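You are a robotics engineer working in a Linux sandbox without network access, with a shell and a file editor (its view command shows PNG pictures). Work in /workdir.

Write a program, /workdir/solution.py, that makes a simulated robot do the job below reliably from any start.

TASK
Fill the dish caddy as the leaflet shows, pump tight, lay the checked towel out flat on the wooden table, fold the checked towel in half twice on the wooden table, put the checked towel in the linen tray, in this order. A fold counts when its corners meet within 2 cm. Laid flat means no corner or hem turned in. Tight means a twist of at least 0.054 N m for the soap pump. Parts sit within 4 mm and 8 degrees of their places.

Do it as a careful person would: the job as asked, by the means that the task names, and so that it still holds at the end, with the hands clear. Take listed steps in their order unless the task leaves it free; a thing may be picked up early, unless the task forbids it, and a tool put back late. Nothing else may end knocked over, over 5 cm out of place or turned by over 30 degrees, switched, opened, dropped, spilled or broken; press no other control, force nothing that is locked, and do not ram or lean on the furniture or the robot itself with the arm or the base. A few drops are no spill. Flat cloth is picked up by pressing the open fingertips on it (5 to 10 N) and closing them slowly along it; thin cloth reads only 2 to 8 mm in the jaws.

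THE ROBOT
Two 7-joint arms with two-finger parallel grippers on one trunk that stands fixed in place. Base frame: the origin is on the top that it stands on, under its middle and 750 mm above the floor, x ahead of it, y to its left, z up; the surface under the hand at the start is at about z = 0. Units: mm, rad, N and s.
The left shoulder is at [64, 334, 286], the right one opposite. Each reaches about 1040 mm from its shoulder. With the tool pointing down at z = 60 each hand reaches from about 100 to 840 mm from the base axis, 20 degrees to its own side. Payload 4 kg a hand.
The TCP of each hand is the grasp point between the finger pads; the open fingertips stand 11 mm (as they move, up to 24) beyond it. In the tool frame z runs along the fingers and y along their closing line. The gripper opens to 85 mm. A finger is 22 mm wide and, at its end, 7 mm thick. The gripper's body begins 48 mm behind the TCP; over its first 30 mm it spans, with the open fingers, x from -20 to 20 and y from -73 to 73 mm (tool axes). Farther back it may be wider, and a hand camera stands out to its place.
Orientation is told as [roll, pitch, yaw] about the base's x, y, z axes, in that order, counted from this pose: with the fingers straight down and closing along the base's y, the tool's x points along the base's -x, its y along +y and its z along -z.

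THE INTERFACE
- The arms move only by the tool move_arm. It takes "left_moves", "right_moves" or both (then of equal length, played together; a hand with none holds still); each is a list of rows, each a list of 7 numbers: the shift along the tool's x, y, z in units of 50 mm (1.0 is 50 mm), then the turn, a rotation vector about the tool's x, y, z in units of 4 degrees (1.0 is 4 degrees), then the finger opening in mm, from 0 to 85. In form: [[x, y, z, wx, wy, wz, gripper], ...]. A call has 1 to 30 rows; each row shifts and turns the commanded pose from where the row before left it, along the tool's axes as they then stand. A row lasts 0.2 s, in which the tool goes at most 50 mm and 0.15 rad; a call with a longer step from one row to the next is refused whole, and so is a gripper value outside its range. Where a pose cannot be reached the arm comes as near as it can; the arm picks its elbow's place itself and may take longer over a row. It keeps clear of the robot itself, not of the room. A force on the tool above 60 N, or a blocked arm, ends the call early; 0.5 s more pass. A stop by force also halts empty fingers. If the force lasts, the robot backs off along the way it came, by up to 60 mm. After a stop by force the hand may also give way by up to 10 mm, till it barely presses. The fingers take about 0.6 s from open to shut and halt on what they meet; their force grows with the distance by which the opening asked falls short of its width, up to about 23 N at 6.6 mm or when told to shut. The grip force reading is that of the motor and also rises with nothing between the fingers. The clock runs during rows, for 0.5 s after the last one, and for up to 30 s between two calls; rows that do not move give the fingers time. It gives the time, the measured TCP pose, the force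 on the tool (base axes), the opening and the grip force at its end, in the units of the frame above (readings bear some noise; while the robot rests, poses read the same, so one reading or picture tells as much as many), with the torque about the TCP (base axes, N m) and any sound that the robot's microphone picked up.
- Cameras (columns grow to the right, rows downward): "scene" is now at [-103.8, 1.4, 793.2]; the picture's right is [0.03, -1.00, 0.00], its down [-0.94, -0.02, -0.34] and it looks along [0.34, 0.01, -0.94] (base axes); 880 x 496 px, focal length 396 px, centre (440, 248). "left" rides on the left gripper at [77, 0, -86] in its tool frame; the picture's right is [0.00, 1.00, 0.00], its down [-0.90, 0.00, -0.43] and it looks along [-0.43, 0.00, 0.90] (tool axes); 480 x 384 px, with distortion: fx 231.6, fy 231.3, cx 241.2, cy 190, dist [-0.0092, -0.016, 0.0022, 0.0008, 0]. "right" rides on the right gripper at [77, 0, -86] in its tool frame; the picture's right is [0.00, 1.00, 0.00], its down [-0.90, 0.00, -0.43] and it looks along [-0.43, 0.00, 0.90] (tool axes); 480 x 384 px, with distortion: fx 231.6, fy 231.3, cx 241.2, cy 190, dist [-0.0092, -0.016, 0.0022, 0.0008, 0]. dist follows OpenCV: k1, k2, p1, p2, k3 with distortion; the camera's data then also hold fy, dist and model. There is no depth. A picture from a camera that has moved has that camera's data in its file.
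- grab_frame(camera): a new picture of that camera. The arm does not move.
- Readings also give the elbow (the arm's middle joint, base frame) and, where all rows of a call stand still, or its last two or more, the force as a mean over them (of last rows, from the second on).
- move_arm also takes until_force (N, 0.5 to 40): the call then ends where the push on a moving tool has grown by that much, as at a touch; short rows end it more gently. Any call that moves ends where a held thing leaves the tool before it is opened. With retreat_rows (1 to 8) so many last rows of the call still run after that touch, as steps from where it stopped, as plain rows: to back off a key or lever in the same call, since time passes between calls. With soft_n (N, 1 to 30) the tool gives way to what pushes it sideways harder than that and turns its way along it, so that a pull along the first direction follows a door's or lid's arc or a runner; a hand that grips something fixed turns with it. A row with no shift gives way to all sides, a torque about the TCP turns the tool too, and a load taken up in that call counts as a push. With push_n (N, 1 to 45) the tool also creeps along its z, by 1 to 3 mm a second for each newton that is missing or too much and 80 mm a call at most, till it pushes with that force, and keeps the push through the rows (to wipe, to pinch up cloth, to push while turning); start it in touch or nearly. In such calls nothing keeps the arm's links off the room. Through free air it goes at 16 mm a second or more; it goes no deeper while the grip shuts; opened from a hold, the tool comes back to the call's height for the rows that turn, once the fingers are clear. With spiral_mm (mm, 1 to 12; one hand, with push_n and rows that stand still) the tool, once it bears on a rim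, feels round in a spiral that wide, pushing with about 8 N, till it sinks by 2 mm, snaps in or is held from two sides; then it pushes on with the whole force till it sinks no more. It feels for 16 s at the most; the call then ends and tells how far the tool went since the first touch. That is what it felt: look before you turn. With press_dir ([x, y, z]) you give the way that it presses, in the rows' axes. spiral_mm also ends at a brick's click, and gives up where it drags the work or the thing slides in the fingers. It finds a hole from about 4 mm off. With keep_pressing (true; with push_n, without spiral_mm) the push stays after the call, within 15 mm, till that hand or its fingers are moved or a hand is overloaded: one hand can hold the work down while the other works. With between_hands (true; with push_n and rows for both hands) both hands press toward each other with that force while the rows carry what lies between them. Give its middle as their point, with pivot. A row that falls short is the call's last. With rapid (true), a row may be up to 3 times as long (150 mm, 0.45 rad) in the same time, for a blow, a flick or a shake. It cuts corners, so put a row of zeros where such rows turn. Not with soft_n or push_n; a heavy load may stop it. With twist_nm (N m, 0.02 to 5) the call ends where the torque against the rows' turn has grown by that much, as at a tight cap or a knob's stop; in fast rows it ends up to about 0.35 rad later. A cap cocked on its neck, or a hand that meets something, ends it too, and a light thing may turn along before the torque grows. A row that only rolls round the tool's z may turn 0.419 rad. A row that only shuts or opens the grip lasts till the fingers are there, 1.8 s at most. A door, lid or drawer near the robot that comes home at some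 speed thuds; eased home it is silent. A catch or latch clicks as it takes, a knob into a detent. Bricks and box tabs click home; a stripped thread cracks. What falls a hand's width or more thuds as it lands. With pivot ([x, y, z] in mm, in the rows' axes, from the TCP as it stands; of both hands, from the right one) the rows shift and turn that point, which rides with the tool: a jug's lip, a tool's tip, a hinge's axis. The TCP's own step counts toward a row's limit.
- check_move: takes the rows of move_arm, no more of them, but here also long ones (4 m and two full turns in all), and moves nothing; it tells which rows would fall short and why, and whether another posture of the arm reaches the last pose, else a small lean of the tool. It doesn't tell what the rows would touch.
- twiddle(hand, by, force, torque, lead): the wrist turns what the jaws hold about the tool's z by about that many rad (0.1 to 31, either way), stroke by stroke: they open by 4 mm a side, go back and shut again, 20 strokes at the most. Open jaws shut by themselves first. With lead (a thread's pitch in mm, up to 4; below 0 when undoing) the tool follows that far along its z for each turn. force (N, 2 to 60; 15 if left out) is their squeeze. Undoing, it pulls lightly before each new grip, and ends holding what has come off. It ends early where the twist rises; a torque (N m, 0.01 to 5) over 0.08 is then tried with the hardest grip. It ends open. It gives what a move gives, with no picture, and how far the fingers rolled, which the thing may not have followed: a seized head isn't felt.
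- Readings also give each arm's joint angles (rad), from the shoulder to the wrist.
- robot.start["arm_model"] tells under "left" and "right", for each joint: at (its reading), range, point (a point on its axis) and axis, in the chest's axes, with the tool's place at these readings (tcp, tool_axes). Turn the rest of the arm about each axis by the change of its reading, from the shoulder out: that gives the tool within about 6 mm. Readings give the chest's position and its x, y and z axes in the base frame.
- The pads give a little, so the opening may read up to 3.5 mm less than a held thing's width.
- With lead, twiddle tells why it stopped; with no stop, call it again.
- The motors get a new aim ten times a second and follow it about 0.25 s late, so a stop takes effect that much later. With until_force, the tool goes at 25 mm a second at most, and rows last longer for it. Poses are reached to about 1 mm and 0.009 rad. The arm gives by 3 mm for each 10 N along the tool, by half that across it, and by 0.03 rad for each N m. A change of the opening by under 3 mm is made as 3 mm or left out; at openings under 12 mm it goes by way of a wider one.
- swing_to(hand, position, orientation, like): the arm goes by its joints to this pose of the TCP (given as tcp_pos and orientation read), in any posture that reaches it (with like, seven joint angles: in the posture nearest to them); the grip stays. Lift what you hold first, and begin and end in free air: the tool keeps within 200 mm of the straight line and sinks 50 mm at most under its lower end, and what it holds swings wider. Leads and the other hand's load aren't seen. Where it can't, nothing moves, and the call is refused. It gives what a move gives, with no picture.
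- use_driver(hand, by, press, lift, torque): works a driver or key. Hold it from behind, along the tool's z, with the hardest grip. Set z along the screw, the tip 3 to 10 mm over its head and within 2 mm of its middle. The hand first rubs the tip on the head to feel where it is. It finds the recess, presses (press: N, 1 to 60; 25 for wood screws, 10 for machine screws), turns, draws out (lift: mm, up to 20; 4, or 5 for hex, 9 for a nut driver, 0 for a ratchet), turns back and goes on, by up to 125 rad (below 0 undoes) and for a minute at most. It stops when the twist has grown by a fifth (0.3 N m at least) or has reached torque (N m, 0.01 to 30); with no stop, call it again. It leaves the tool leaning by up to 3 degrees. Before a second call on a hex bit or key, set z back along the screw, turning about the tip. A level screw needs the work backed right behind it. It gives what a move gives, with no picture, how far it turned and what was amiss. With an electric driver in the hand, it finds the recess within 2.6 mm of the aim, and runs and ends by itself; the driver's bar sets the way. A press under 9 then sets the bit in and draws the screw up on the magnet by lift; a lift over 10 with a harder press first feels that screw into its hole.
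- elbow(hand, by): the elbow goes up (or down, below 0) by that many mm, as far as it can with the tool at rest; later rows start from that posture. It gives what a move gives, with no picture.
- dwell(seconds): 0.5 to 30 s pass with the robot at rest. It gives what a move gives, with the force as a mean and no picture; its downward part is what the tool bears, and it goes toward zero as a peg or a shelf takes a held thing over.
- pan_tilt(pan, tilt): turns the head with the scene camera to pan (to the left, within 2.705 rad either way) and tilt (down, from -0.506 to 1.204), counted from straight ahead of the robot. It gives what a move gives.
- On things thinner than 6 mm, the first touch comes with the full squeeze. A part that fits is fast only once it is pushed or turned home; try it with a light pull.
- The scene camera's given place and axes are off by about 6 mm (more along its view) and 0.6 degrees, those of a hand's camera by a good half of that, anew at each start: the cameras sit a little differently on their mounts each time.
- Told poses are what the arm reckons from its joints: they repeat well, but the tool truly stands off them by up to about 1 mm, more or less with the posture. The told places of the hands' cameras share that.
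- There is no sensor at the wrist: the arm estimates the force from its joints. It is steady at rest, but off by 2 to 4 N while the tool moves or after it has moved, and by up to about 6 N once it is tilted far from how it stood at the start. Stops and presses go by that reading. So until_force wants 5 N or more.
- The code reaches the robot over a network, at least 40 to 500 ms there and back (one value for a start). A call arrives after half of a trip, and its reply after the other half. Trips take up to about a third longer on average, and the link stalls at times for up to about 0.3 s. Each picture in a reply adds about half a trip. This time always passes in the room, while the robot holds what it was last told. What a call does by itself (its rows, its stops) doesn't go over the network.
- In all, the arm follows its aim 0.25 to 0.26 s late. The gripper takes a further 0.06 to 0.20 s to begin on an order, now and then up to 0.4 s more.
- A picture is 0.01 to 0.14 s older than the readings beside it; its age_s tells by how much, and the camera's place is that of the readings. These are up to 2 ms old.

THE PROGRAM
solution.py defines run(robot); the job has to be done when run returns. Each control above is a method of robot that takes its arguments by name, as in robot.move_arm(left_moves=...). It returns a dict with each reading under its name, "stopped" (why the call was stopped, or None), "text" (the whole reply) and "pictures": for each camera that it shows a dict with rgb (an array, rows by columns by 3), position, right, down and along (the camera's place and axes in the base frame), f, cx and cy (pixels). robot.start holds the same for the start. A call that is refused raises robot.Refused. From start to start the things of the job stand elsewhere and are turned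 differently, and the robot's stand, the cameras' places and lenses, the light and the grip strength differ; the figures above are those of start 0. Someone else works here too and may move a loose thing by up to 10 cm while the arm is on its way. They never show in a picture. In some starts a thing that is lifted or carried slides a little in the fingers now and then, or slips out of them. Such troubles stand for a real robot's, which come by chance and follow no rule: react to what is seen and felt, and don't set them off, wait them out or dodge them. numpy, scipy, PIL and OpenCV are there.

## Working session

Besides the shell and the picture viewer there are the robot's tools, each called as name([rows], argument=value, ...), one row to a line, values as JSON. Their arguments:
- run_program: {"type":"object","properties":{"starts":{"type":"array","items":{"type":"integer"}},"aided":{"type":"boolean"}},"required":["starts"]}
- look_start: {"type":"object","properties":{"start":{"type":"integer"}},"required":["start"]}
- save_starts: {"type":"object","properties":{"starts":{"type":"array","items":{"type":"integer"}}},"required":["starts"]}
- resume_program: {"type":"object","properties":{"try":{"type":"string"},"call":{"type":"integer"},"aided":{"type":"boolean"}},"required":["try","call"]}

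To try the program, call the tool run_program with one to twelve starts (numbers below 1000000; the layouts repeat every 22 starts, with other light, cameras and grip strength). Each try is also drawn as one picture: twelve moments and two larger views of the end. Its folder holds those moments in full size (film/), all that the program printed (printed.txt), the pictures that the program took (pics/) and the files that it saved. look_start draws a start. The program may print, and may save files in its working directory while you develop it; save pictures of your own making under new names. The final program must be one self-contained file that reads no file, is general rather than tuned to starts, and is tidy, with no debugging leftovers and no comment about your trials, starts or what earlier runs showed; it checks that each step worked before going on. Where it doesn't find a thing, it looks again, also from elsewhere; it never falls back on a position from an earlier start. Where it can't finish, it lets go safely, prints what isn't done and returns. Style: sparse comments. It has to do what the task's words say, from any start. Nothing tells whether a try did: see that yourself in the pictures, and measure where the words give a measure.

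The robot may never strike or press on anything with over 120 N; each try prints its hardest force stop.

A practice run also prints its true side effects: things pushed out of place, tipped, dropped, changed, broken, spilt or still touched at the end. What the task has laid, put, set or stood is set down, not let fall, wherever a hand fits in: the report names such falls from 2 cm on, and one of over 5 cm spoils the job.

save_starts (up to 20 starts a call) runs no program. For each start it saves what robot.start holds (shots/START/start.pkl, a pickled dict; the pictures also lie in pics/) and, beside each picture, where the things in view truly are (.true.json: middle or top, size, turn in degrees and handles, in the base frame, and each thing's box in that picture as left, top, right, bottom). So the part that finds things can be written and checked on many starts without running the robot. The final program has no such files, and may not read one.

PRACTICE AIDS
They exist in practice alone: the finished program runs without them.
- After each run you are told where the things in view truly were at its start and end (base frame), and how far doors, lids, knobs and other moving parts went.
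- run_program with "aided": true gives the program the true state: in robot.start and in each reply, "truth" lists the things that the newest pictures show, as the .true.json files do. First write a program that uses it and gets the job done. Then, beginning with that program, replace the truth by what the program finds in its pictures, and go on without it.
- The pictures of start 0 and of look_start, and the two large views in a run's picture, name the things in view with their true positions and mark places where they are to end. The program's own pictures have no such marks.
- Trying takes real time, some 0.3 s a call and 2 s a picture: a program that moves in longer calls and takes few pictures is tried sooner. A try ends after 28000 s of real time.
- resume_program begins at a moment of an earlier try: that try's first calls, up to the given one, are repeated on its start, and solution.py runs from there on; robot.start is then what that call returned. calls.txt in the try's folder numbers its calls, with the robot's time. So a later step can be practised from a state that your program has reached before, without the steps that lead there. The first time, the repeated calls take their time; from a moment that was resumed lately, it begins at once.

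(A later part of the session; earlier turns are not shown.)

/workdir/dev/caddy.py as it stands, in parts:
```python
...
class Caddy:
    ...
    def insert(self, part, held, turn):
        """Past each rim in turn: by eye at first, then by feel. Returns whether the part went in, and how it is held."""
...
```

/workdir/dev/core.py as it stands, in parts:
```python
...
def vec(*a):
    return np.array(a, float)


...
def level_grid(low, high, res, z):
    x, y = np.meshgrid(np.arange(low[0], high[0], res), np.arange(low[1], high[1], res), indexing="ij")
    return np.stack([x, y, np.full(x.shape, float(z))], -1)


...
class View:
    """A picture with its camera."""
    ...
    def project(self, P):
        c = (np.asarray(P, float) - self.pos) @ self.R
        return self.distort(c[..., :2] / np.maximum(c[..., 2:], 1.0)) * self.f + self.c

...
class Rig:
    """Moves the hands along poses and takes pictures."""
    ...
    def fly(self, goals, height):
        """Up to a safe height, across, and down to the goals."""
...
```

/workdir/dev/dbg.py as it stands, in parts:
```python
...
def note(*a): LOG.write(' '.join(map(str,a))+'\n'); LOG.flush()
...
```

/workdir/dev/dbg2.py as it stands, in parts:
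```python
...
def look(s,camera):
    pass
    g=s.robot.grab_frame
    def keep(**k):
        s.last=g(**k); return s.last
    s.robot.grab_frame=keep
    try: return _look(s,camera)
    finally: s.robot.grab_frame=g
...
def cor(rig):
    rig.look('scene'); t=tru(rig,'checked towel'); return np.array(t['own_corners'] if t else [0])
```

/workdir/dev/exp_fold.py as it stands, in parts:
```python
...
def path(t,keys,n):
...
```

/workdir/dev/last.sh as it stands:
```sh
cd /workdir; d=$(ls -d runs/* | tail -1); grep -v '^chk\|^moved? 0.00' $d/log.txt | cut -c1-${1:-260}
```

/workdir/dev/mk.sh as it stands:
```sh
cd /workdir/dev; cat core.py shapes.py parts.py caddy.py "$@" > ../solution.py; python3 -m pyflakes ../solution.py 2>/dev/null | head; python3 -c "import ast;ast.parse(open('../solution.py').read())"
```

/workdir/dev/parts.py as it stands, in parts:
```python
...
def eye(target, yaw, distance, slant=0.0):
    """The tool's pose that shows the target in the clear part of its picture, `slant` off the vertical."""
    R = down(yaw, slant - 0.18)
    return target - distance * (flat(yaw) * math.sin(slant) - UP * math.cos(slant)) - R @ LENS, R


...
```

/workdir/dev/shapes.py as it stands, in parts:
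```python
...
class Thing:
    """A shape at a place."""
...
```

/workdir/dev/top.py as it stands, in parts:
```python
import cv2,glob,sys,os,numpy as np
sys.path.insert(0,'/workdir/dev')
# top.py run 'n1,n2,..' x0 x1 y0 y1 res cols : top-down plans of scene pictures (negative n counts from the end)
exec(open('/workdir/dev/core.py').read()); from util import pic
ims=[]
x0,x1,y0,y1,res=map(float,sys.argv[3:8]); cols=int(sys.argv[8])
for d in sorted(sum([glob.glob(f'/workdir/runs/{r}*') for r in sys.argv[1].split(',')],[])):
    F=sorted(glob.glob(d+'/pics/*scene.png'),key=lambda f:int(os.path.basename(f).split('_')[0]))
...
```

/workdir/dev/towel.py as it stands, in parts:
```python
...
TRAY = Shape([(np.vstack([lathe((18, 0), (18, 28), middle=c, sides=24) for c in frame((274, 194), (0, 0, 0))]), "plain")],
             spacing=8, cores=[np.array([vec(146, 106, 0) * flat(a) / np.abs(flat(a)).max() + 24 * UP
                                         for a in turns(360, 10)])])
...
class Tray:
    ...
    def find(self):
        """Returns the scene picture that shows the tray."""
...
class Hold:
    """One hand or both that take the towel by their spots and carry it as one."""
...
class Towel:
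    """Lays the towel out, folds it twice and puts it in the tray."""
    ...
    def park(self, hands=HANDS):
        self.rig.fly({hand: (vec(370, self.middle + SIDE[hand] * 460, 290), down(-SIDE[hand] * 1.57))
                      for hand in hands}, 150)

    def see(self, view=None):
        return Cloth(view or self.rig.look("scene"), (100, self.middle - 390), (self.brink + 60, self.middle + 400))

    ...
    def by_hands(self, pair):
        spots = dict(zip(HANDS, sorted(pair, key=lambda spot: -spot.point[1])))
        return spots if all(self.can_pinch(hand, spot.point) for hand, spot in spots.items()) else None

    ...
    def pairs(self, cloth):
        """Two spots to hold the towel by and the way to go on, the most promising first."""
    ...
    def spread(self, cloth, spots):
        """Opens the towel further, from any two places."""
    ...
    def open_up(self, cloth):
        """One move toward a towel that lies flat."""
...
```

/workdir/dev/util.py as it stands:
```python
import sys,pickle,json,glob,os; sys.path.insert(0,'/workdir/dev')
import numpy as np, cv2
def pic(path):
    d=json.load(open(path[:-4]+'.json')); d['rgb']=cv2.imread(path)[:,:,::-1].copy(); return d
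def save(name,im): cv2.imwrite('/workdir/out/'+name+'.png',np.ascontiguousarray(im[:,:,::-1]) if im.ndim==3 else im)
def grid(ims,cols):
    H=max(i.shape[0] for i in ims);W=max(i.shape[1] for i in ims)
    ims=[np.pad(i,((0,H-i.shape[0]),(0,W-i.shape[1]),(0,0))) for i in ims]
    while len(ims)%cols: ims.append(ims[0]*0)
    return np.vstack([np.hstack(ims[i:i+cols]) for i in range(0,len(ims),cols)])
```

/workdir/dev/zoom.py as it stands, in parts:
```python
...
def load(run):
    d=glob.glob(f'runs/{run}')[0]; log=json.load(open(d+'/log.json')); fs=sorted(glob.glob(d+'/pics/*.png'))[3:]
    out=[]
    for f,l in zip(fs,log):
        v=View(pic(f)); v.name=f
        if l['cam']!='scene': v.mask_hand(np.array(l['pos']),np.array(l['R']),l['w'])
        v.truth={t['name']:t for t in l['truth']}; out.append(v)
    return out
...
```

```bash
cd /workdir; for s in 0 3; do echo == $s; grep -v '^chk\|^moved? 0.0[0-4]\|^pinch' runs/085_start$s/log.txt | uniq | sed 's/, /,/g' | cut -c1-215; done
```

```text
== 0
station [ 261.  -559.7   -0. ] t0 s0.55 [-0.7  1.9  0.2  0.7 -2.7  2.4]
scene [-0.7 -3.5 -2.1  9.4 -2.9 -3.9] right [-0.7  1.9  0.2  0.7 -2.7  2.4]
brink 568.0
see #30 t49 a0.20 [] TRUE [[432,-297,1],[440,-201,21],[220,-204,1],[291,-288,1]] 0.2 67.0
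>> slide #30 [383.5 102.3  -0. ] 88.9 s0.75 [382.0,102.0,14.0] 89.0 -> [385.  370.3   0. ]
see #40 t72 a0.20 [] TRUE [[432,-297,1],[440,-201,21],[220,-204,1],[291,-288,1]] 0.2 67.0
>> draw_out #40
see #57 t121 a0.30 [] TRUE [[381,92,3],[367,-62,1],[438,-305,1],[394,-162,1]] 0.32 40.0
>> spread #57
stretched 477
see #69 t153 a0.39 [[529,-81],[574,78]] TRUE [[412,197,13],[574,80,1],[313,-309,26],[530,-83,1]] 0.49 41.0
see #71 t154 a0.41 [[504,-82],[546,83]] TRUE [[382,197,14],[547,84,1],[284,-305,29],[505,-84,1]] 0.5 38.0
see #77 t163 a0.54 [[504,-87]] TRUE [[383,199,11],[547,81,1],[256,-295,1],[506,-88,1]] 0.57 24.0
>> draw_out #77
  MISS [0.0]
>> towel: the pinch missed the cloth
see #93 t196 a0.54 [[512,-75]] TRUE [[383,199,11],[547,81,1],[279,-297,15],[514,-76,1]] 0.56 23.0
>> draw_out #93
see #110 t242 a0.43 [[450,-350]] TRUE [[454,-172,1],[451,-352,1],[390,-51,1],[366,191,3]] 0.44 38.0
>> spread #110
>> towel: stopped in row 3 (left hand): the held thing left the tool; the commanded pose is now the measured one
see #128 t280 a0.36 [[508,-215]] TRUE [[443,-132,1],[384,164,1],[425,-261,1],[362,-274,1]] 0.38 46.0 GAPS [64]
>> spread #128
stretched 442
see #140 t308 a0.39 [[529,-296]] TRUE [[389,-98,10],[344,184,47],[370,-272,1],[526,-298,4]] 0.42 47.0
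see #142 t309 a0.39 [[507,-296]] TRUE [[367,-100,11],[322,183,48],[350,-273,1],[505,-298,4]] 0.42 48.0
see #148 t318 a0.43 [[507,-296]] TRUE [[363,-97,7],[296,196,14],[353,-267,1],[504,-298,4]] 0.44 31.0
>> spread #148
stretched 551
see #160 t346 a0.49 [[551,-117],[569,75]] TRUE [[568,76,5],[347,259,33],[552,-117,5],[339,-346,16]] 0.55 48.0
see #162 t347 a0.49 [[523,-119],[541,75]] TRUE [[540,76,5],[319,257,31],[525,-118,5],[309,-343,7]] 0.55 47.0
see #168 t355 a0.55 [[523,-119],[538,71]] TRUE [[539,73,3],[262,246,2],[525,-119,5],[292,-335,18]] 0.59 27.0
>> spread #168
stretched 463
see #180 t389 a0.41 [] TRUE [[412,-85,9],[339,200,9],[346,-287,8],[599,-265,-9]] 0.45 36.0
see #182 t391 a0.35 [] TRUE [[372,-88,9],[300,198,10],[306,-291,16],[561,-270,1]] 0.45 42.0
see #184 t392 a0.29 [] TRUE [[362,-89,8],[290,198,9],[297,-290,18],[552,-270,1]] 0.46 42.0
see #191 t402 a0.46 [[274,-288]] TRUE [[361,-84,8],[300,193,4],[297,-285,6],[552,-269,1]] 0.47 30.0
>> spread #191
  MISS [2.1,0.0]
>> towel: the pinch missed the cloth
  #205 t440 elbow {'hand': 'right','by': 212.67} r[ 302.1 -261.3  172. ] F[ 0.8 -0.2  1.8] w39.9/0.0  right hand out of reach,approached as far as the arm can: row 1
see #209 t452 a0.47 [] TRUE [[361,-80,7],[283,196,14],[298,-285,6],[552,-268,1]] 0.47 26.0
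>> spread #209
stretched 551
see #222 t486 a0.54 [[552,-138],[582,60]] TRUE [[577,58,7],[343,255,35],[554,-139,1],[339,-345,29]] 0.58 39.0
see #224 t488 a0.53 [[515,-138],[543,60]] TRUE [[541,60,7],[298,256,38],[517,-138,1],[301,-345,20]] 0.57 41.0
see #232 t500 a0.54 [[514,-137],[540,59],[266,245]] TRUE [[539,59,6],[263,244,1],[517,-138,1],[279,-338,16]] 0.59 28.0
>> spread #232
  MISS [0.0,2.4]
>> towel: the pinch missed the cloth
see #249 t527 a0.54 [[522,-137],[539,67],[251,238]] TRUE [[537,67,7],[249,237,1],[521,-130,1],[299,-335,16]] 0.58 26.0
>> spread #249
  MISS [0.0,2.4]
>> towel: the pinch missed the cloth
see #265 t558 a0.54 [[526,-130],[536,77]] TRUE [[534,78,7],[237,234,1],[525,-124,1],[312,-333,17]] 0.58 26.0
>> spread #265
  MISS [0.0,2.4]
>> towel: the pinch missed the cloth
see #282 t591 a0.54 [[530,-126],[530,91]] TRUE [[528,92,7],[221,226,1],[529,-120,1],[319,-333,16]] 0.57 26.0
>> spread #282
stretched 461
see #296 t625 a0.41 [[571,-270]] TRUE [[429,-84,9],[356,153,1],[344,-289,8],[598,-270,-17]] 0.44 35.0
see #298 t627 a0.40 [] TRUE [[394,-84,10],[316,152,1],[315,-292,13],[574,-270,1]] 0.45 39.0
see #300 t629 a0.41 [] TRUE [[356,-85,9],[286,153,1],[269,-289,5],[530,-274,1]] 0.44 35.0
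  #305 t638 elbow {'hand': 'left','by': 124.41} l[258.3 178.9 150.3] F[ 2.4  1.1 -1.1] w40.5/0.0 
see #308 t645 a0.45 [] TRUE [[355,-85,8],[296,142,5],[266,-287,3],[530,-273,1]] 0.46 41.0
>> spread #308
>> towel: a hand fell short of its goal
  SHORT #328 l goal[ 380.  -254.7   45. ] at[427.2  38.  367. ] dR2.44 q[ 3.1 -0.8  1.5  1.2  0.7  1.8  0.2] ['left hand out of reach,approached as far as the arm can: row 1 (row 1: joint 1 at its end (1 is at the s
  SHORT #330 l goal[427.1  38.  436.9] at[428.   38.3 374.7] dR0.01 q[ 3.1 -0.8  1.6  1.2  0.7  1.8  0.3] r goal[ 370.7 -505.3  360.2] at[ 370.9 -505.4  313.8] dR0.00 q[ 2.  -0.1  2.5  1.7  0.1  1.3 -1.1] ['left han
>> FAILED the left hand fell short of its goal
== 3
station [ 258.2 -560.2    0. ] t0 s0.53 [-0.6 -0.1  2.6  8.2 -3.8  4.2]
scene [ 1.3 -0.2 -4.9  4.4  6.3 -2.7] right [-0.6 -0.1  2.6  8.2 -3.8  4.2]
brink 564.0
see #29 t42 a0.23 [] TRUE [[348,-368,1],[397,-266,5],[168,-212,1],[266,-254,15]] 0.23 60.0
>> slide #29 [304.4 128.3  -0. ] 63.9 s0.70 [306.0,130.0,14.0] 64.0 -> [385.  369.8   0. ]
see #39 t63 a0.23 [] TRUE [[348,-368,1],[397,-266,5],[168,-212,1],[266,-254,15]] 0.23 60.0
>> draw_out #39
  #55 t103 elbow {'hand': 'right','by': 114.69} r[377.8 164.4 149.4] F[-0.4 -1.3  1. ] w39.9/0.1 
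see #57 t108 a0.35 [[511,-132]] TRUE [[344,-253,3],[467,-185,4],[415,85,12],[373,139,1]] 0.36 46.0 GAPS [69]
>> spread #57
stretched 494
see #70 t135 a0.55 [[578,-198],[445,203]] TRUE [[311,-311,25],[579,-199,1],[440,198,12],[447,148,1]] 0.59 46.0 GAPS [52]
see #72 t136 a0.57 [[300,-279],[544,-199],[405,205]] TRUE [[274,-309,27],[548,-200,1],[400,196,9],[409,150,1]] 0.6 45.0 GAPS [48]
see #79 t145 a0.63 [[544,-199]] TRUE [[276,-306,1],[548,-199,1],[396,207,3],[406,155,1]] 0.64 28.0 GAPS [53]
rect (492.0,328.0) [  -5.   -35.1  -35.2 -194.7] stray 12.7
>> spread #79
stretched 366
see #92 t175 a0.44 [[335,-237]] TRUE [[585,-231,26],[331,-248,8],[344,174,27],[322,133,16]] 0.52 38.0 GAPS [48]
see #94 t176 a0.47 [[295,-238]] TRUE [[548,-234,27],[293,-246,8],[306,171,28],[283,130,14]] 0.55 38.0 GAPS [49]
see #96 t177 a0.41 [] TRUE [[519,-235,27],[264,-247,10],[278,170,28],[255,129,15]] 0.56 40.0 GAPS [49]
see #103 t187 a0.61 [[328,234]] TRUE [[518,-232,27],[265,-245,3],[236,163,19],[244,126,17]] 0.6 33.0 GAPS [38]
rect (492.0,328.0) [ -33.3  -46.6  -20.2 -142.6] stray 45.2
>> spread #103
stretched 401
see #116 t217 a0.48 [[565,-226],[447,131]] TRUE [[380,-314,18],[570,-225,1],[432,225,4],[401,101,1]] 0.58 39.0
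see #118 t218 a0.48 [[542,-234],[423,132]] TRUE [[354,-316,13],[547,-231,1],[405,225,4],[379,102,1]] 0.58 39.0
see #125 t227 a0.57 [[538,-236],[400,223]] TRUE [[330,-340,11],[543,-234,1],[403,225,1],[379,100,1]] 0.59 33.0
>> lay_out #125
see #144 t262 a0.99 [[235,-303],[562,-272],[539,205],[220,181]] TRUE [[235,-301,1],[564,-281,1],[541,207,1],[221,177,17]] 0.97 17.0
rect (492.0,328.0) [-10.3   7.1  -4.6  -8.2] stray 8.3
>> smooth #144
  #157 t286 swing_to {'hand': 'right'} r[ 370.  -505.3  329.6] F[ 0.3 -0.4  0.2] w14.4/0.1 
see #159 t289 a0.99 [[235,-305],[562,-285],[543,201],[221,178]] TRUE [[235,-302,1],[566,-287,1],[545,204,1],[222,174,17]] 0.98 17.0
rect (492.0,328.0) [-12.6   3.9   1.7  -4.1] stray 6.8
>> fold_once #159
see #177 t343 a0.50 [[206,-130],[543,-129],[546,113]] TRUE [[207,108,3],[544,110,1],[549,116,3],[227,107,19]] 0.51 19.0 GAPS [26,8]
rect (328.0,246.0) [ 6.  -4.5  0.9 -2.6] stray 6.3
>> push_out #177
see #190 t370 a0.50 [[256,-132],[596,-125],[590,120]] TRUE [[251,107,3],[587,115,-1],[593,121,1],[271,106,19]] 0.51 19.0 GAPS [26,9]
rect (328.0,246.0) [ 5.4 -5.3  1.4 -4.4] stray 6.9
>> fold_again #190
flanks {'left': np.float64(573.1656964263159),'right': np.float64(572.965696426316)}
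taken [[268.0,111.0,3.0],[556.0,110.0,63.0],[555.0,114.0,74.0],[288.0,109.0,19.0]] [2.4,2.7]
over [[268.0,112.0,2.0],[290.0,100.0,38.0],[289.0,104.0,49.0],[281.0,115.0,6.0]]
see #211 t404 a0.27 [[258,-136],[424,-134],[434,114]] TRUE [[268,112,3],[263,105,6],[248,111,1],[282,115,8]] 0.26 25.0 GAPS [9,20,15,17,22,35]
in tray [133.3 502.1   2. ] [-6.1 13.3]
rect (246.0,164.0) [-0.   6.3  0.2 19.6] stray 3.7
>> draw_out #211
see #226 t445 a0.27 [[508,-172],[370,191]] TRUE [[509,-170,1],[394,70,1],[352,55,1],[463,-138,5]] 0.29 45.0 GAPS [56,45]
>> draw_out #226
see #242 t486 a0.32 [[536,-291]] TRUE [[376,189,12],[359,-110,17],[543,-292,1],[454,-194,4]] 0.33 47.0
>> spread #242
stretched 551
see #254 t516 a0.46 [[520,64]] TRUE [[309,253,29],[524,64,9],[331,-343,34],[539,-145,22]] 0.49 50.0
see #256 t517 a0.46 [[510,64]] TRUE [[296,251,30],[513,63,9],[317,-342,33],[528,-147,22]] 0.5 51.0
see #262 t524 a0.59 [[547,-150],[510,63]] TRUE [[304,250,1],[513,63,9],[282,-343,1],[528,-147,22]] 0.6 26.0
>> spread #262
stretched 435
see #274 t549 a0.74 [[578,-300]] TRUE [[339,196,27],[618,181,-25],[600,-298,-18],[336,-251,20]] 0.83 33.0
see #276 t550 a0.80 [[583,194]] TRUE [[299,193,27],[585,193,8],[566,-299,7],[297,-248,18]] 0.9 33.0
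see #278 t551 a0.64 [[540,184]] TRUE [[258,193,28],[543,195,7],[527,-298,7],[258,-249,16]] 0.89 34.0
see #286 t562 a0.89 [[522,-292],[526,197],[231,198]] TRUE [[259,195,15],[531,199,4],[525,-291,8],[270,-244,16]] 0.88 24.0
rect (492.0,328.0) [ -6.9 -43.9  -2.9 -21.3] stray 6.7
>> lay_out #286
  #288 t567 elbow {'hand': 'left','by': 84.26} l[515.4 172.7 140.5] F[-0.1 -0.4  0.4] w36.0/0.1 
  #307 t609 swing_to {'hand': 'right'} r[ 370.6 -505.   330.2] F[-0.5 -0.9  1.1] w56.4/0.0 
see #309 t612 a1.00 [[547,-283],[540,207],[208,204]] TRUE [[211,204,8],[543,209,4],[548,-278,10],[236,-253,1]] 0.97 11.0
rect (492.0,328.0) [-4.8 -5.7 -0.7  6.2] stray 8.8
>> lay_out #309
see #326 t643 a1.00 [[554,-281],[545,203],[213,200]] TRUE [[215,200,8],[547,206,4],[556,-278,5],[246,-256,1]] 0.98 10.0
rect (492.0,328.0) [-4.9 -4.4 -4.   7.6] stray 8.3
>> lay_out #326
see #343 t678 a1.00 [[550,-282],[542,203],[212,201]] TRUE [[215,201,8],[543,207,3],[552,-278,10],[242,-255,1]] 0.99 10.0
rect (492.0,328.0) [-3.2 -1.9 -4.6  5.9] stray 8.0
>> lay_out #343
see #360 t711 a1.00 [[553,-283],[542,199],[212,201]] TRUE [[215,201,8],[543,204,2],[551,-279,11],[243,-255,1]] 0.98 11.0
rect (492.0,328.0) [-3.9 -4.6 -6.3  7. ] stray 9.9
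>> lay_out #360
see #377 t746 a1.00 [[556,-282],[540,204],[212,200]] TRUE [[215,200,8],[543,206,1],[555,-278,11],[244,-255,1]] 0.98 11.0
rect (492.0,328.0) [-4.4 -2.3 -4.8  7.1] stray 9.3
>> lay_out #377
see #394 t781 a1.00 [[555,-282],[543,201],[212,200]] TRUE [[215,199,8],[544,205,1],[555,-277,11],[245,-255,1]] 0.98 11.0
rect (492.0,328.0) [-4.9 -3.3 -4.7  5. ] stray 9.2
>> lay_out #394
see #411 t815 a1.00 [[556,-279],[543,207],[208,199]] TRUE [[211,200,8],[545,210,3],[554,-273,11],[244,-256,1]] 0.98 11.0
rect (492.0,328.0) [-3.5 -7.  -2.7  8. ] stray 10.6
>> lay_out #411
see #428 t848 a0.99 [[555,-284],[545,198],[212,200]] TRUE [[214,199,8],[546,202,1],[553,-279,13],[246,-255,1]] 0.98 13.0
rect (492.0,328.0) [-4.3 -7.1 -8.2  7.9] stray 11.1
>> lay_out #428
see #446 t886 a0.99 [[561,-282],[544,201],[211,198]] TRUE [[213,197,8],[544,205,1],[558,-277,12],[249,-257,1]] 0.98 12.0
rect (492.0,328.0) [-4.8 -6.1 -7.1  7.6] stray 10.7
>> lay_out #446
>> FAILED the towel could not be put away
```

```bash
cd /workdir; for s in 11 19; do echo == $s; grep -v '^chk\|^moved? 0.0[0-4]\|^pinch' runs/085_start$s/log.txt | uniq | sed 's/, /,/g' | cut -c1-215; done
```

```text
== 11
station [ 258.6 -509.2   -0. ] t0 s0.58 [-0.5  0.5 -7.3  0.9  2.6 -7.4]
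scene [ 0.6  4.1 -3.1 -8.8  0.8 -0.8] right [-0.5  0.5 -7.3  0.9  2.6 -7.4]
brink 564.0
see #29 t46 a0.21 [] TRUE [[296,-255,1],[351,-168,1],[151,-86,1],[312,-149,51]] 0.22 57.0 GAPS [66]
>> slide #29 [300.1 183.3  -0. ] 98.0 s0.81 [301.0,183.0,14.0] 98.0 -> [385.  420.8   0. ]
see #39 t67 a0.21 [] TRUE [[296,-255,1],[351,-168,1],[151,-86,1],[312,-149,51]] 0.22 57.0 GAPS [66]
>> draw_out #39
see #56 t110 a0.31 [] TRUE [[390,189,9],[351,61,1],[513,-162,17],[461,-102,2]] 0.3 60.0
>> spread #56
stretched 434
see #68 t137 a0.34 [[529,-114],[448,151]] TRUE [[323,194,14],[446,149,12],[296,-209,21],[531,-117,3]] 0.39 50.0
see #74 t145 a0.39 [[528,-116],[447,151]] TRUE [[325,197,10],[446,149,12],[303,-225,19],[530,-118,3]] 0.42 42.0
>> spread #74
stretched 396
see #86 t172 a0.66 [[594,-195]] TRUE [[350,221,3],[554,273,12],[598,-199,-4],[342,-210,10]] 0.79 37.0
see #88 t174 a0.69 [[518,263]] TRUE [[310,220,3],[518,275,12],[560,-202,1],[300,-207,9]] 0.79 37.0
see #90 t175 a0.62 [] TRUE [[281,221,3],[490,275,12],[531,-202,1],[272,-208,10]] 0.79 37.0
see #96 t184 a0.78 [[263,-210],[527,-200],[490,277]] TRUE [[280,223,8],[490,275,12],[531,-202,1],[278,-207,7]] 0.8 26.0
>> lay_out #96
see #113 t220 a1.00 [[214,-229],[544,-231],[543,254],[217,251]] TRUE [[212,251,1],[543,256,6],[547,-235,1],[212,-231,1]] 0.98 10.0
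rect (492.0,328.0) [-6.3  9.3 -6.1 -3.4] stray 5.0
>> fold_once #113
see #130 t264 a0.51 [[210,-131],[548,-127],[544,115],[213,111]] TRUE [[210,112,1],[543,116,9],[547,109,1],[211,107,1]] 0.51 15.0 GAPS [5,11]
rect (328.0,246.0) [ 0.8 -4.   9.4 -3.3] stray 3.0
>> push_out #130
see #142 t291 a0.51 [[256,-125],[598,-126],[589,123],[256,116]] TRUE [[254,117,1],[589,121,6],[591,113,-6],[254,112,1]] 0.51 14.0 GAPS [5,15]
rect (328.0,246.0) [ 1.2 -5.8 11.  -4.3] stray 3.9
>> fold_again #142
flanks {'left': np.float64(572.7656964263159),'right': np.float64(573.1656964263159)}
taken [[270.0,117.0,1.0],[556.0,116.0,69.0],[557.0,107.0,68.0],[268.0,112.0,2.0]] [2.5,2.9]
over [[266.0,117.0,2.0],[292.0,111.0,44.0],[292.0,102.0,43.0],[266.0,111.0,2.0]]
see #163 t327 a0.26 [[259,-128],[429,-130],[433,116],[258,116]] TRUE [[267,119,1],[256,115,1],[259,108,9],[266,112,1]] 0.26 21.0 GAPS [12,16,7,11,10,11]
in tray [124.9 543.5   2. ] [-6.   2.5]
rect (246.0,164.0) [-0.4  5.9 -5.1 10.2] stray 2.6
>> push_out #163
see #176 t359 a0.26 [[430,-124],[602,-122],[602,123]] TRUE [[432,123,1],[420,119,1],[424,113,9],[431,116,1]] 0.26 20.0 GAPS [13,15,7,11,11,11]
in tray [211.  534.6   2. ] [-9.9  3.8]
rect (246.0,164.0) [-5.8  7.1 -7.1 14. ] stray 3.9
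>> slide #176 [383.9 420.3   0. ] 90.0 s0.66 [386.0,421.0,14.0] 90.0 -> [370.  254.1   0. ]
see #186 t378 a0.26 [[431,-125],[602,-122],[602,123]] TRUE [[432,123,1],[420,119,1],[424,113,9],[431,116,1]] 0.26 20.0 GAPS [13,15,7,11,11,11]
in tray [223.1 370.1   2. ] [-9.8  3.8]
rect (246.0,164.0) [-6.   7.  -7.2 14.3] stray 4.3
>> stow #186
flanks {'left': np.float64(572.8656964263159),'right': np.float64(573.2656964263159)}
OFFS taken u [-1  5 -3  0] v [ 3  2  0 -4] z [1 1 8 1] max 11 top 76.0
OFFS hang u [  2   3   9 -15] v [ 0  0  2 -2] z [55 53 66 55] max 27 top 226.0
OFFS laid u [-2  8  2 -8] v [ 1  0  1 -3] z [ 6  6 11  5] max 15 top 56.0
see #209 t425 a0.30 [[248,182],[498,179]] TRUE [[243,197,6],[244,188,6],[245,193,9],[248,203,5]] 0.26 23.0 GAPS [9,5,8,6,16,11]
in tray [125.  100.8   2. ] [ 1.  -1.4]
>> slide #209 [371.  254.6   0. ] 90.0 s0.62 [371.0,254.0,14.0] 90.0 -> [300.1 183.3  -0. ]
see #219 t444 a0.30 [[190,93],[437,123],[428,306]] TRUE [[182,108,6],[185,100,6],[184,104,9],[186,115,5]] 0.26 23.0 GAPS [9,5,8,5,15,12]
in tray [125.5  98.    2. ] [ 2.8 -2.5]
>> DONE
== 19
station [ 260.  -558.3   -0. ] t0 s0.53 [ 1.  -1.1 -5.2  1.5 -3.9  4.1]
scene [-2.4  2.   2.7 -7.7 -5.3 -4.2] right [ 1.  -1.1 -5.2  1.5 -3.9  4.1]
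brink 566.0
see #30 t43 a0.24 [] TRUE [[282,-324,1],[339,-228,6],[109,-164,1],[119,-182,2]] 0.24 60.0 GAPS [21]
>> slide #30 [369.6  96.2   0. ] 80.6 s0.75 [370.0,95.0,14.0] 81.0 -> [385.  371.7   0. ]
see #40 t66 a0.24 [] TRUE [[282,-324,1],[339,-228,6],[109,-164,1],[119,-182,2]] 0.24 60.0 GAPS [21]
>> draw_out #40
see #56 t97 a0.26 [[364,-260]] TRUE [[400,129,1],[390,71,1],[395,-252,2],[472,-190,2]] 0.27 44.0 GAPS [59]
>> spread #56
>> towel: stopped in row 3 (right hand): the held thing left the tool; the commanded pose is now the measured one
see #68 t122 a0.26 [[378,-257]] TRUE [[415,149,1],[392,69,1],[408,-248,1],[478,-184,2]] 0.28 47.0
>> spread #68
stretched 501
see #80 t151 a0.43 [[546,-160],[507,116]] TRUE [[400,233,3],[509,117,3],[325,-309,27],[548,-161,2]] 0.49 42.0
see #86 t158 a0.54 [[546,-163],[507,125]] TRUE [[407,239,4],[508,126,3],[334,-298,10],[547,-164,2]] 0.54 24.0
>> spread #86
stretched 447
see #98 t187 a0.67 [[597,-238]] TRUE [[381,204,2],[535,248,3],[596,-240,6],[340,-285,9]] 0.75 36.0
see #100 t188 a0.66 [[555,-240]] TRUE [[343,202,2],[497,246,3],[557,-244,6],[300,-285,15]] 0.76 39.0
see #102 t189 a0.62 [[535,-199],[483,226]] TRUE [[329,200,2],[482,246,3],[541,-245,6],[283,-285,19]] 0.76 41.0
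see #108 t197 a0.77 [[539,-241],[478,245]] TRUE [[347,195,2],[479,246,3],[541,-244,6],[281,-280,9]] 0.78 26.0
>> lay_out #108
see #125 t231 a0.99 [[213,-291],[552,-289],[230,205]] TRUE [[229,201,7],[541,170,1],[549,-292,6],[215,-291,1]] 0.97 19.0
rect (492.0,328.0) [ -0.2  14.  -13.4 -10.7] stray 6.7
>> spread #125
  MISS [2.3,0.0]
>> towel: the pinch missed the cloth
see #139 t253 a1.00 [[191,-286],[530,-302],[546,180]] TRUE [[222,175,27],[536,180,16],[529,-303,5],[192,-286,1]] 0.97 27.0
rect (492.0,328.0) [ -6.2  12.2  -5.  -10.1] stray 7.3
>> lay_out #139
see #156 t287 a1.01 [[218,-290],[547,-285],[544,203],[226,208]] TRUE [[220,203,12],[544,204,7],[547,-286,5],[220,-291,1]] 0.99 15.0
rect (492.0,328.0) [-0.9  6.8 -5.   0.6] stray 4.6
>> fold_once #156
see #173 t330 a0.52 [[210,-132],[549,-129],[545,117],[214,119]] TRUE [[211,114,12],[541,117,11],[546,112,1],[210,113,2]] 0.51 16.0 GAPS [10,12]
rect (328.0,246.0) [11.  -0.3  4.4 -1.6] stray 2.8
>> push_out #173
see #186 t358 a0.51 [[255,-127],[596,-125],[585,122],[258,123]] TRUE [[256,119,9],[588,122,6],[589,116,-9],[255,118,2]] 0.5 15.0 GAPS [7,16]
rect (328.0,246.0) [ 4.5 -2.8  7.4 -0.6] stray 3.4
>> fold_again #186
flanks {'left': np.float64(573.1656964263159),'right': np.float64(572.565696426316)}
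taken [[270.0,123.0,10.0],[555.0,117.0,68.0],[556.0,110.0,68.0],[269.0,121.0,2.0]] [2.9,2.9]
over [[268.0,123.0,6.0],[288.0,115.0,43.0],[289.0,108.0,43.0],[267.0,121.0,2.0]]
see #207 t394 a0.27 [[430,-127],[432,123]] TRUE [[268,123,3],[254,117,1],[321,114,10],[268,121,2]] 0.25 37.0 GAPS [15,54,2,68,15,54]
in tray [131.1 495.1   2. ] [-1.7  3.8]
rect (246.0,164.0) [-0.2  4.9  0.  14.4] stray 2.8
>> push_out #207
  #210 t403 elbow {'hand': 'right','by': 92.19} r[358.9 -87.3 138.6] F[ 0.5  0.1 -1.4] w13.7/0.1  right hand out of reach,approached as far as the arm can: row 1
see #222 t426 a0.27 [[600,-125],[601,129]] TRUE [[434,124,3],[420,118,1],[487,115,10],[433,122,2]] 0.26 37.0 GAPS [15,54,2,68,14,55]
in tray [208.6 492.4   2. ] [-3.3  6.7]
rect (246.0,164.0) [-1.6  7.2  0.3 18.4] stray 3.5
>> slide #222 [389.1 372.9   0. ] 89.7 s0.66 [388.0,371.0,14.0] 90.0 -> [370.  257.7   0. ]
see #232 t445 a0.27 [[601,-125],[602,124]] TRUE [[434,124,3],[420,118,1],[487,115,10],[433,122,2]] 0.26 37.0 GAPS [15,54,2,68,14,55]
in tray [225.3 378.3   2. ] [-1.7  6.7]
rect (246.0,164.0) [-0.1  7.3 -1.1 18.3] stray 3.0
>> stow #232
flanks {'left': np.float64(572.6656964263159),'right': np.float64(572.8656964263159)}
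OFFS taken u [ 14  20 -47  14] v [ 3  1 -4  1] z [ 4  3 10  2] max 68 top 77.0
OFFS hang u [ -1   1  19 -18] v [ 2  0 -4  3] z [60 56 67 61] max 38 top 228.0
OFFS laid u [-6  8  6 -8] v [ 4 -2 -4  2] z [ 7  5 21  5] max 22 top 58.0
see #255 t489 a0.29 [[504,183]] TRUE [[242,205,7],[247,190,5],[249,193,19],[243,208,5]] 0.26 23.0 GAPS [16,18,4,14,18,21]
in tray [127.6  97.1   2. ] [ 6.6 -1.6]
>> slide #255 [371.1 259.    0. ] 89.8 s0.60 [371.0,257.0,14.0] 90.0 -> [369.6  96.2   0. ]
see #265 t511 a0.31 [[487,-1]] TRUE [[233,65,7],[236,50,5],[239,52,19],[235,68,5]] 0.26 23.0 GAPS [15,19,4,14,18,22]
in tray [127.9  97.3   2. ] [ 6.2 -0.4]
>> DONE
```

```bash
cd /workdir; cat dev/top.py; cat > dev/seen.py <<'E'
# python3 dev/seen.py x0 x1 y0 y1 res cols run:index ...   (index = number of "see" line, or 'all')
import sys; sys.path.insert(0,'/workdir/dev'); from util import *
import re
exec(open('/workdir/dev/core.py').read())
x0,x1,y0,y1,res,cols=map(float,sys.argv[1:7]); ims=[]
for a in sys.argv[7:]:
    run,ks=a.split(':'); d=glob.glob('/workdir/runs/'+run+'*')[0]; log=open(d+'/log.txt').read().split('\n')
    F=sorted(glob.glob(d+'/pics/*.png'),key=lambda f:int(os.path.basename(f).split('_')[0]))
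    P=[int(l.split()[1]) for l in log if l.startswith('pic ')]
    for k in ks.split(','):
        f=F[P.index(int(k))] if P else F[int(k)]
        v=View(pic(f)); uv=v.project(level_grid((x0,y0),(x1,y1),res,4)[::-1,::-1]).astype(np.float32)
        im=cv2.remap(v.rgb,uv[...,0],uv[...,1],cv2.INTER_CUBIC); cv2.putText(im,run[-3:]+':'+k,(3,14),0,.5,(255,0,0),1); ims.append(im)
save('a',grid(ims,int(cols)))
E
ls runs/085_start19/pics | grep png | tr '\n' ' '; grep -c . runs/085_start19/calls.txt; sed -n '205,210p' runs/085_start19/calls.txt | cut -c1-150
```

```text
import cv2,glob,sys,os,numpy as np
sys.path.insert(0,'/workdir/dev')
# top.py run 'n1,n2,..' x0 x1 y0 y1 res cols : top-down plans of scene pictures (negative n counts from the end)
exec(open('/workdir/dev/core.py').read()); from util import pic
ims=[]
x0,x1,y0,y1,res=map(float,sys.argv[3:8]); cols=int(sys.argv[8])
for d in sorted(sum([glob.glob(f'/workdir/runs/{r}*') for r in sys.argv[1].split(',')],[])):
    F=sorted(glob.glob(d+'/pics/*scene.png'),key=lambda f:int(os.path.basename(f).split('_')[0]))
    for n in map(int,sys.argv[2].split(',')):
        f=F[n] if n<0 else [x for x in F if int(os.path.basename(x).split('_')[0])==n][0]
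        v=View(pic(f)); uv=v.project(level_grid((x0,y0),(x1,y1),res,0)[::-1,::-1]).astype(np.float32)
        im=cv2.remap(np.ascontiguousarray(v.rgb[:,:,::-1]),uv[...,0],uv[...,1],cv2.INTER_CUBIC); cv2.putText(im,os.path.basename(d)+' '+os.path.basename(f)[:-10],(4,14),0,.45,(0,255,255),1); ims.append(im)
while len(ims)%cols: ims.append(ims[0]*0)
cv2.imwrite('/workdir/out/a.png',np.vstack([np.hstack(ims[i:i+cols]) for i in range(0,len(ims),cols)]))
000_left.png 000_right.png 000_scene.png 007_right.png 009_right.png 011_right.png 014_right.png 016_right.png 020_right.png 023_right.png 027_scene.png 029_right.png 032_right.png 034_scene.png 036_scene.png 049_scene.png 052_scene.png 069_scene.png 072_scene.png 084_scene.png 087_scene.png 098_scene.png 104_scene.png 107_scene.png 118_scene.png 120_scene.png 122_scene.png 128_scene.png 131_scene.png 147_scene.png 150_scene.png 162_scene.png 165_scene.png 181_scene.png 185_scene.png 199_scene.png 204_scene.png 212_scene.png 215_scene.png 225_scene.png 228_scene.png 233_scene.png 238_scene.png 249_scene.png 259_scene.png 262_scene.png 272_scene.png 275_scene.png 277_scene.png 282_scene.png 292_scene.png 266
205 390.4 s move_arm
206 391.2 s move_arm
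207 393.8 s move_arm
208 393.9 s grab_frame
209 400.7 s move_arm
210 402.3 s move_arm
```

```bash
cd /workdir; cat >> dev/util.py <<'E'
def picfile(run,k):
    d=glob.glob('/workdir/runs/'+run+'*')[0]
    F=[f for f in sorted(glob.glob(d+'/pics/*.png'),key=lambda f:int(os.path.basename(f).split('_')[0])) if not os.path.basename(f).startswith('000')]
    G=[int(l.split()[0]) for l in open(d+'/calls.txt') if 'grab_frame' in l]; G=G[len(G)-len(F):]
    return F[int(np.argmin(np.abs(np.array(G)-k-0.6)))] if k>=0 else F[k]
E
cat > dev/seen.py <<'E'
# python3 dev/seen.py x0 x1 y0 y1 res cols run:call,call ...
import sys; sys.path.insert(0,'/workdir/dev'); from util import *
exec(open('/workdir/dev/core.py').read())
x0,x1,y0,y1,res,cols=map(float,sys.argv[1:7]); ims=[]
for a in sys.argv[7:]:
    run,ks=a.split(':')
    for k in ks.split(','):
        v=View(pic(picfile(run,int(k)))); uv=v.project(level_grid((x0,y0),(x1,y1),res,4)[::-1,::-1]).astype(np.float32)
        im=cv2.remap(v.rgb,uv[...,0],uv[...,1],cv2.INTER_CUBIC); cv2.putText(im,run[-3:]+':'+k,(3,14),0,.5,(255,0,0),1); ims.append(im)
save('a',grid(ims,int(cols)))
E
python3 dev/seen.py 170 620 -340 260 1.5 3 085_start3:159,177,211,343 085_start19:207 085_start11:163
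```

```text
(no output)
```

View /workdir/out/a.png

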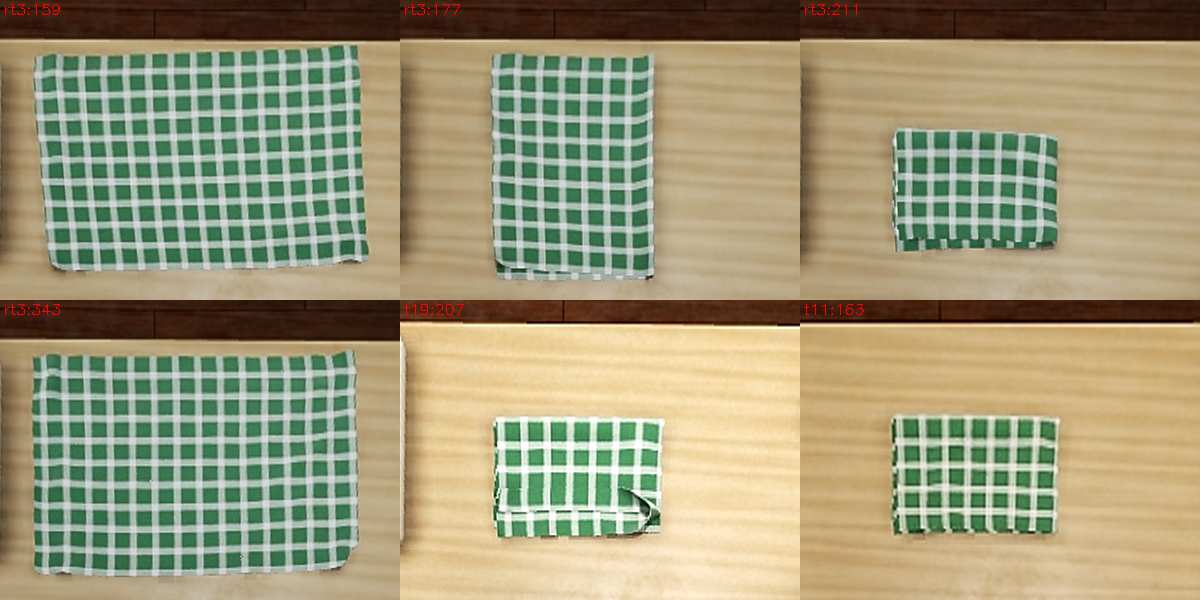

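```bash
cd /workdir; grep -h '^pinch' runs/085_start{0,19}/log.txt | cut -c1-120; python3 dev/seen.py 170 620 -380 300 2 4 085_start0:77,168,191,232,249,308 085_start3:262,79 085_start19:86,125 085_start11:74,96
```

```text
pinch #48 r[ 478. -320.] y317 w1.5/22.8
pinch #64 l[392. 130.] y-88 w2.4/22.9 r[ 446. -272.] y83 w2.7/22.9
pinch #88 r[477. -84.] y355 w39.9/0.1
pinch #101 r[484. -75.] y359 w2.4/23.2
pinch #116 l[379. 161.] y-77 w0.0/18.1 r[ 439. -320.] y108 w1.2/21.5
pinch #135 l[387. 136.] y-78 w2.1/21.4 r[ 471. -209.] y117 w2.7/19.6
pinch #155 l[325. 171.] y-69 w2.4/22.6 r[ 490. -268.] y115 w1.2/18.5
pinch #175 l[284. 221.] y-59 w2.1/22.6 r[ 488. -125.] y131 w2.4/22.2
pinch #203 l[304. 136.] y270 w39.6/0.1 r[ 301. -266.] y97 w39.9/0.2
pinch #217 l[286. 165.] y-78 w2.1/23.0 r[ 527. -242.] y130 w2.4/23.3
pinch #243 l[281. 216.] y-62 w39.9/0.1 r[ 479. -141.] y129 w40.5/0.0
pinch #260 l[269. 209.] y-58 w39.9/0.0 r[ 485. -140.] y132 w40.5/0.1
pinch #276 l[259. 207.] y-54 w39.9/0.1 r[ 489. -135.] y135 w40.5/0.0
pinch #291 l[245. 202.] y129 w1.5/22.6 r[ 493. -132.] y135 w2.4/23.0
pinch #317 l[280. 139.] y-64 w2.4/23.1 r[ 507. -248.] y130 w2.4/18.6
pinch #47 r[ 309. -326.] y100 w2.9/21.2
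pinch #62 l[357. 181.] y-79 w3.2/22.4 r[ 387. -229.] y105 w0.0/0.1
pinch #75 l[354. 185.] y-76 w2.9/20.1 r[ 385. -227.] y84 w3.2/21.4
pinch #93 l[341. 207.] y-55 w2.3/17.8 r[ 511. -157.] y114 w2.9/5.3
pinch #115 l[468. 219.] y187 w2.0/10.5 r[ 523. -219.] y188 w2.3/22.0
pinch #135 l[259. 148.] y268 w40.3/0.1 r[ 242. -270.] y93 w40.0/0.1
pinch #146 l[529. 156.] y170 w2.3/21.4 r[ 517. -277.] y180 w2.3/22.1
pinch #164 l[526. -42.] y180 w2.3/15.1 r[234. -42.] y0 w2.3/14.0
```

View /workdir/out/a.png

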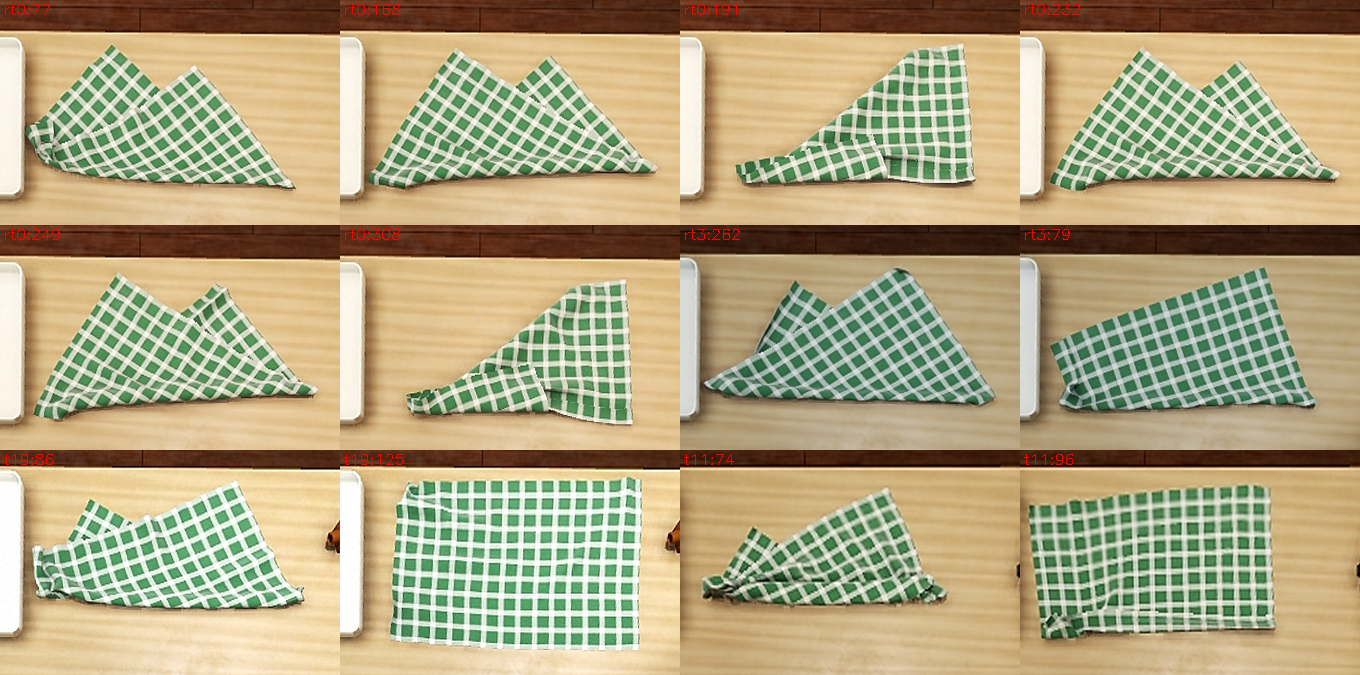

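```bash
cd /workdir; cat dev/mkv.sh; cat > dev/run_x.py <<'E'
import re as _re
def setup(robot,scene,middle=-45,brink=565,home=(382,102,0)):
    rig=Rig(robot); t=Towel(rig,middle); t.brink=brink
    rig.offset['scene']=vec(*scene); t.tray.home=Thing(TRAY,home); t.park(); t.tray.find(); return t
def tracing(on=True):
    f=Hold.carry
    def g(s,points,*a,**k):
        for p in points:
            f(s,[p],*a,**k); note('   at',p,cor(s.rig).astype(int).tolist())
    Hold.carry=g
    return f
S3=(1.3,-0.2,-4.9,4.4,6.3,-2.7); S0=(-0.7,-3.5,-2.1,9.4,-2.9,-3.9); S11=(0.6,4.1,-3.1,-8.8,0.8,-0.8); S19=(-2.4,2.,2.7,-7.7,-5.3,-4.2)
E
cat > dev/e12.py <<'E'
def run(robot):
    t=setup(robot,S3); f=tracing(); t.open_up(t.see()); Hold.carry=f; t.park(); t.see()
E
sh dev/mk.sh cloth.py towel.py dbg.py dbg2.py run_x.py e12.py
```

```text
cd /workdir/dev; echo "$1" > v.py; shift; sh mk.sh cloth.py towel.py dbg.py dbg2.py run_x.py v.py "$@"
```

resume_program(try="085_start3", call=343, aided=true)

```text
start 3: the program ran to its end; ended at 716 s after 31 calls; force stops 0; side effects: towel tray was pushed out of place; picture: runs/086_start3/film.png
truly, at the start (base frame, mm): drip cup middle [534.0, -581.0, 21.0], turned 169.0 degrees; palm brush middle [490.0, -471.0, 41.0], turned 161.0 degrees; dish sponge middle [383.0, -666.0, 34.0], turned -89.0 degrees; soap flask middle [347.0, -552.0, 57.0], turned -79.0 degrees; soap pump middle [364.0, -459.0, 20.0], turned -35.0 degrees; checked towel middle [300.0, -263.0, 20.0], its own corners [[348.0, -368.0, 1.0], [397.0, -266.0, 5.0], [168.0, -212.0, 1.0], [266.0, -254.0, 15.0]], 23% lying open; wooden table top [165.0, -230.0, 0.0], turned -90.0 degrees; towel tray top [306.0, 130.0, 4.0], turned 64.0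 degrees; caddy leaflet middle [38.0, -662.0, 133.0], turned 101.0 degrees; dish caddy middle [260.0, -560.0, 22.0], turned 90.0 degrees; caddy board middle [365.0, -560.0, 35.0], turned 90.0 degrees; linen tray middle [306.0, 130.0, 14.0], turned 64.0 degrees
truly, at the end (base frame, mm): drip cup middle [534.0, -581.0, 21.0], turned 169.0 degrees; palm brush middle [490.0, -471.0, 41.0], turned 161.0 degrees; dish sponge middle [383.0, -666.0, 34.0], turned -89.0 degrees; soap flask middle [347.0, -552.0, 57.0], turned -79.0 degrees; soap pump middle [364.0, -459.0, 20.0], turned -35.0 degrees; checked towel middle [381.0, -39.0, 1.0], its own corners [[214.0, 203.0, 8.0], [542.0, 206.0, 2.0], [553.0, -278.0, 12.0], [242.0, -254.0, 1.0]], 98% lying open; wooden table top [165.0, -230.0, 0.0], turned -90.0 degrees; towel tray top [388.0, 369.0, 4.0], turned 90.0 degrees; linen tray middle [388.0, 369.0, 14.0], turned 90.0 degrees; caddy board middle [365.0, -560.0, 35.0], turned 90.0 degrees; dish caddy middle [260.0, -560.0, 22.0], turned 90.0 degrees; caddy leaflet middle [38.0, -662.0, 133.0], turned 101.0 degrees
```

```bash
cd /workdir; sh dev/last.sh
```

```text
see #3 t679 a1.00 [[550, -282], [542, 203], [212, 201]] TRUE [[215, 201, 8], [543, 207, 3], [552, -278, 10], [242, -255, 1]] 0.99 10.0
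rect (492.0, 328.0) [-3.4 -2.  -4.4  5.9] stray 7.9
>> lay_out #3
   at [531.8 -40.4  28. ] [[216, 202, 8], [542, 173, 11], [546, -242, 23], [247, -256, 1]]
pinch #11 l[530. 179.] y181 w2.4/30.3 r[ 534. -259.] y187 w2.1/42.8
   at [531.8 -40.4 150. ] [[287, 203, 7], [543, 177, 139], [548, -244, 148], [322, -251, 1]]
   at [380. -45. 343.] [[320, 202, 62], [394, 175, 335], [393, -251, 341], [352, -250, 57]]
   at [182. -45. 343.] [[145, 204, 61], [196, 176, 335], [196, -249, 340], [169, -246, 57]]
   at [182. -45. 313.] [[145, 203, 30], [196, 175, 305], [196, -250, 311], [169, -250, 27]]
   at [217. -45. 301.] [[175, 203, 20], [230, 175, 294], [231, -249, 300], [218, -246, 17]]
   at [500. -45.  28.] [[192, 209, 8], [514, 171, 14], [515, -250, 27], [214, -250, 1]]
   at [530. -45.   7.] [[213, 208, 7], [543, 177, 1], [543, -249, 6], [237, -252, 1]]
see #31 t716 a1.00 [[555, -282], [540, 201], [211, 202]] TRUE [[214, 203, 8], [542, 206, 2], [553, -278, 12], [242, -254, 1]] 0.98 12.0
```

```bash
cd /workdir; cat > dev/e12.py <<'E'
def run(robot):
    t=setup(robot,S3); c=t.see(); g,a,b=next(t.pairs(c)); t.spread(c,t.by_hands([a,b])); t.park(); c=t.see()
    rig=t.rig; p=cor(rig)[3]; rig.fly({'right':eye(p,0.5,170,0.2)},150); rig.look('right'); t.park()
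E
sh dev/mk.sh cloth.py towel.py dbg.py dbg2.py run_x.py e12.py
```

```text
(no output)
```

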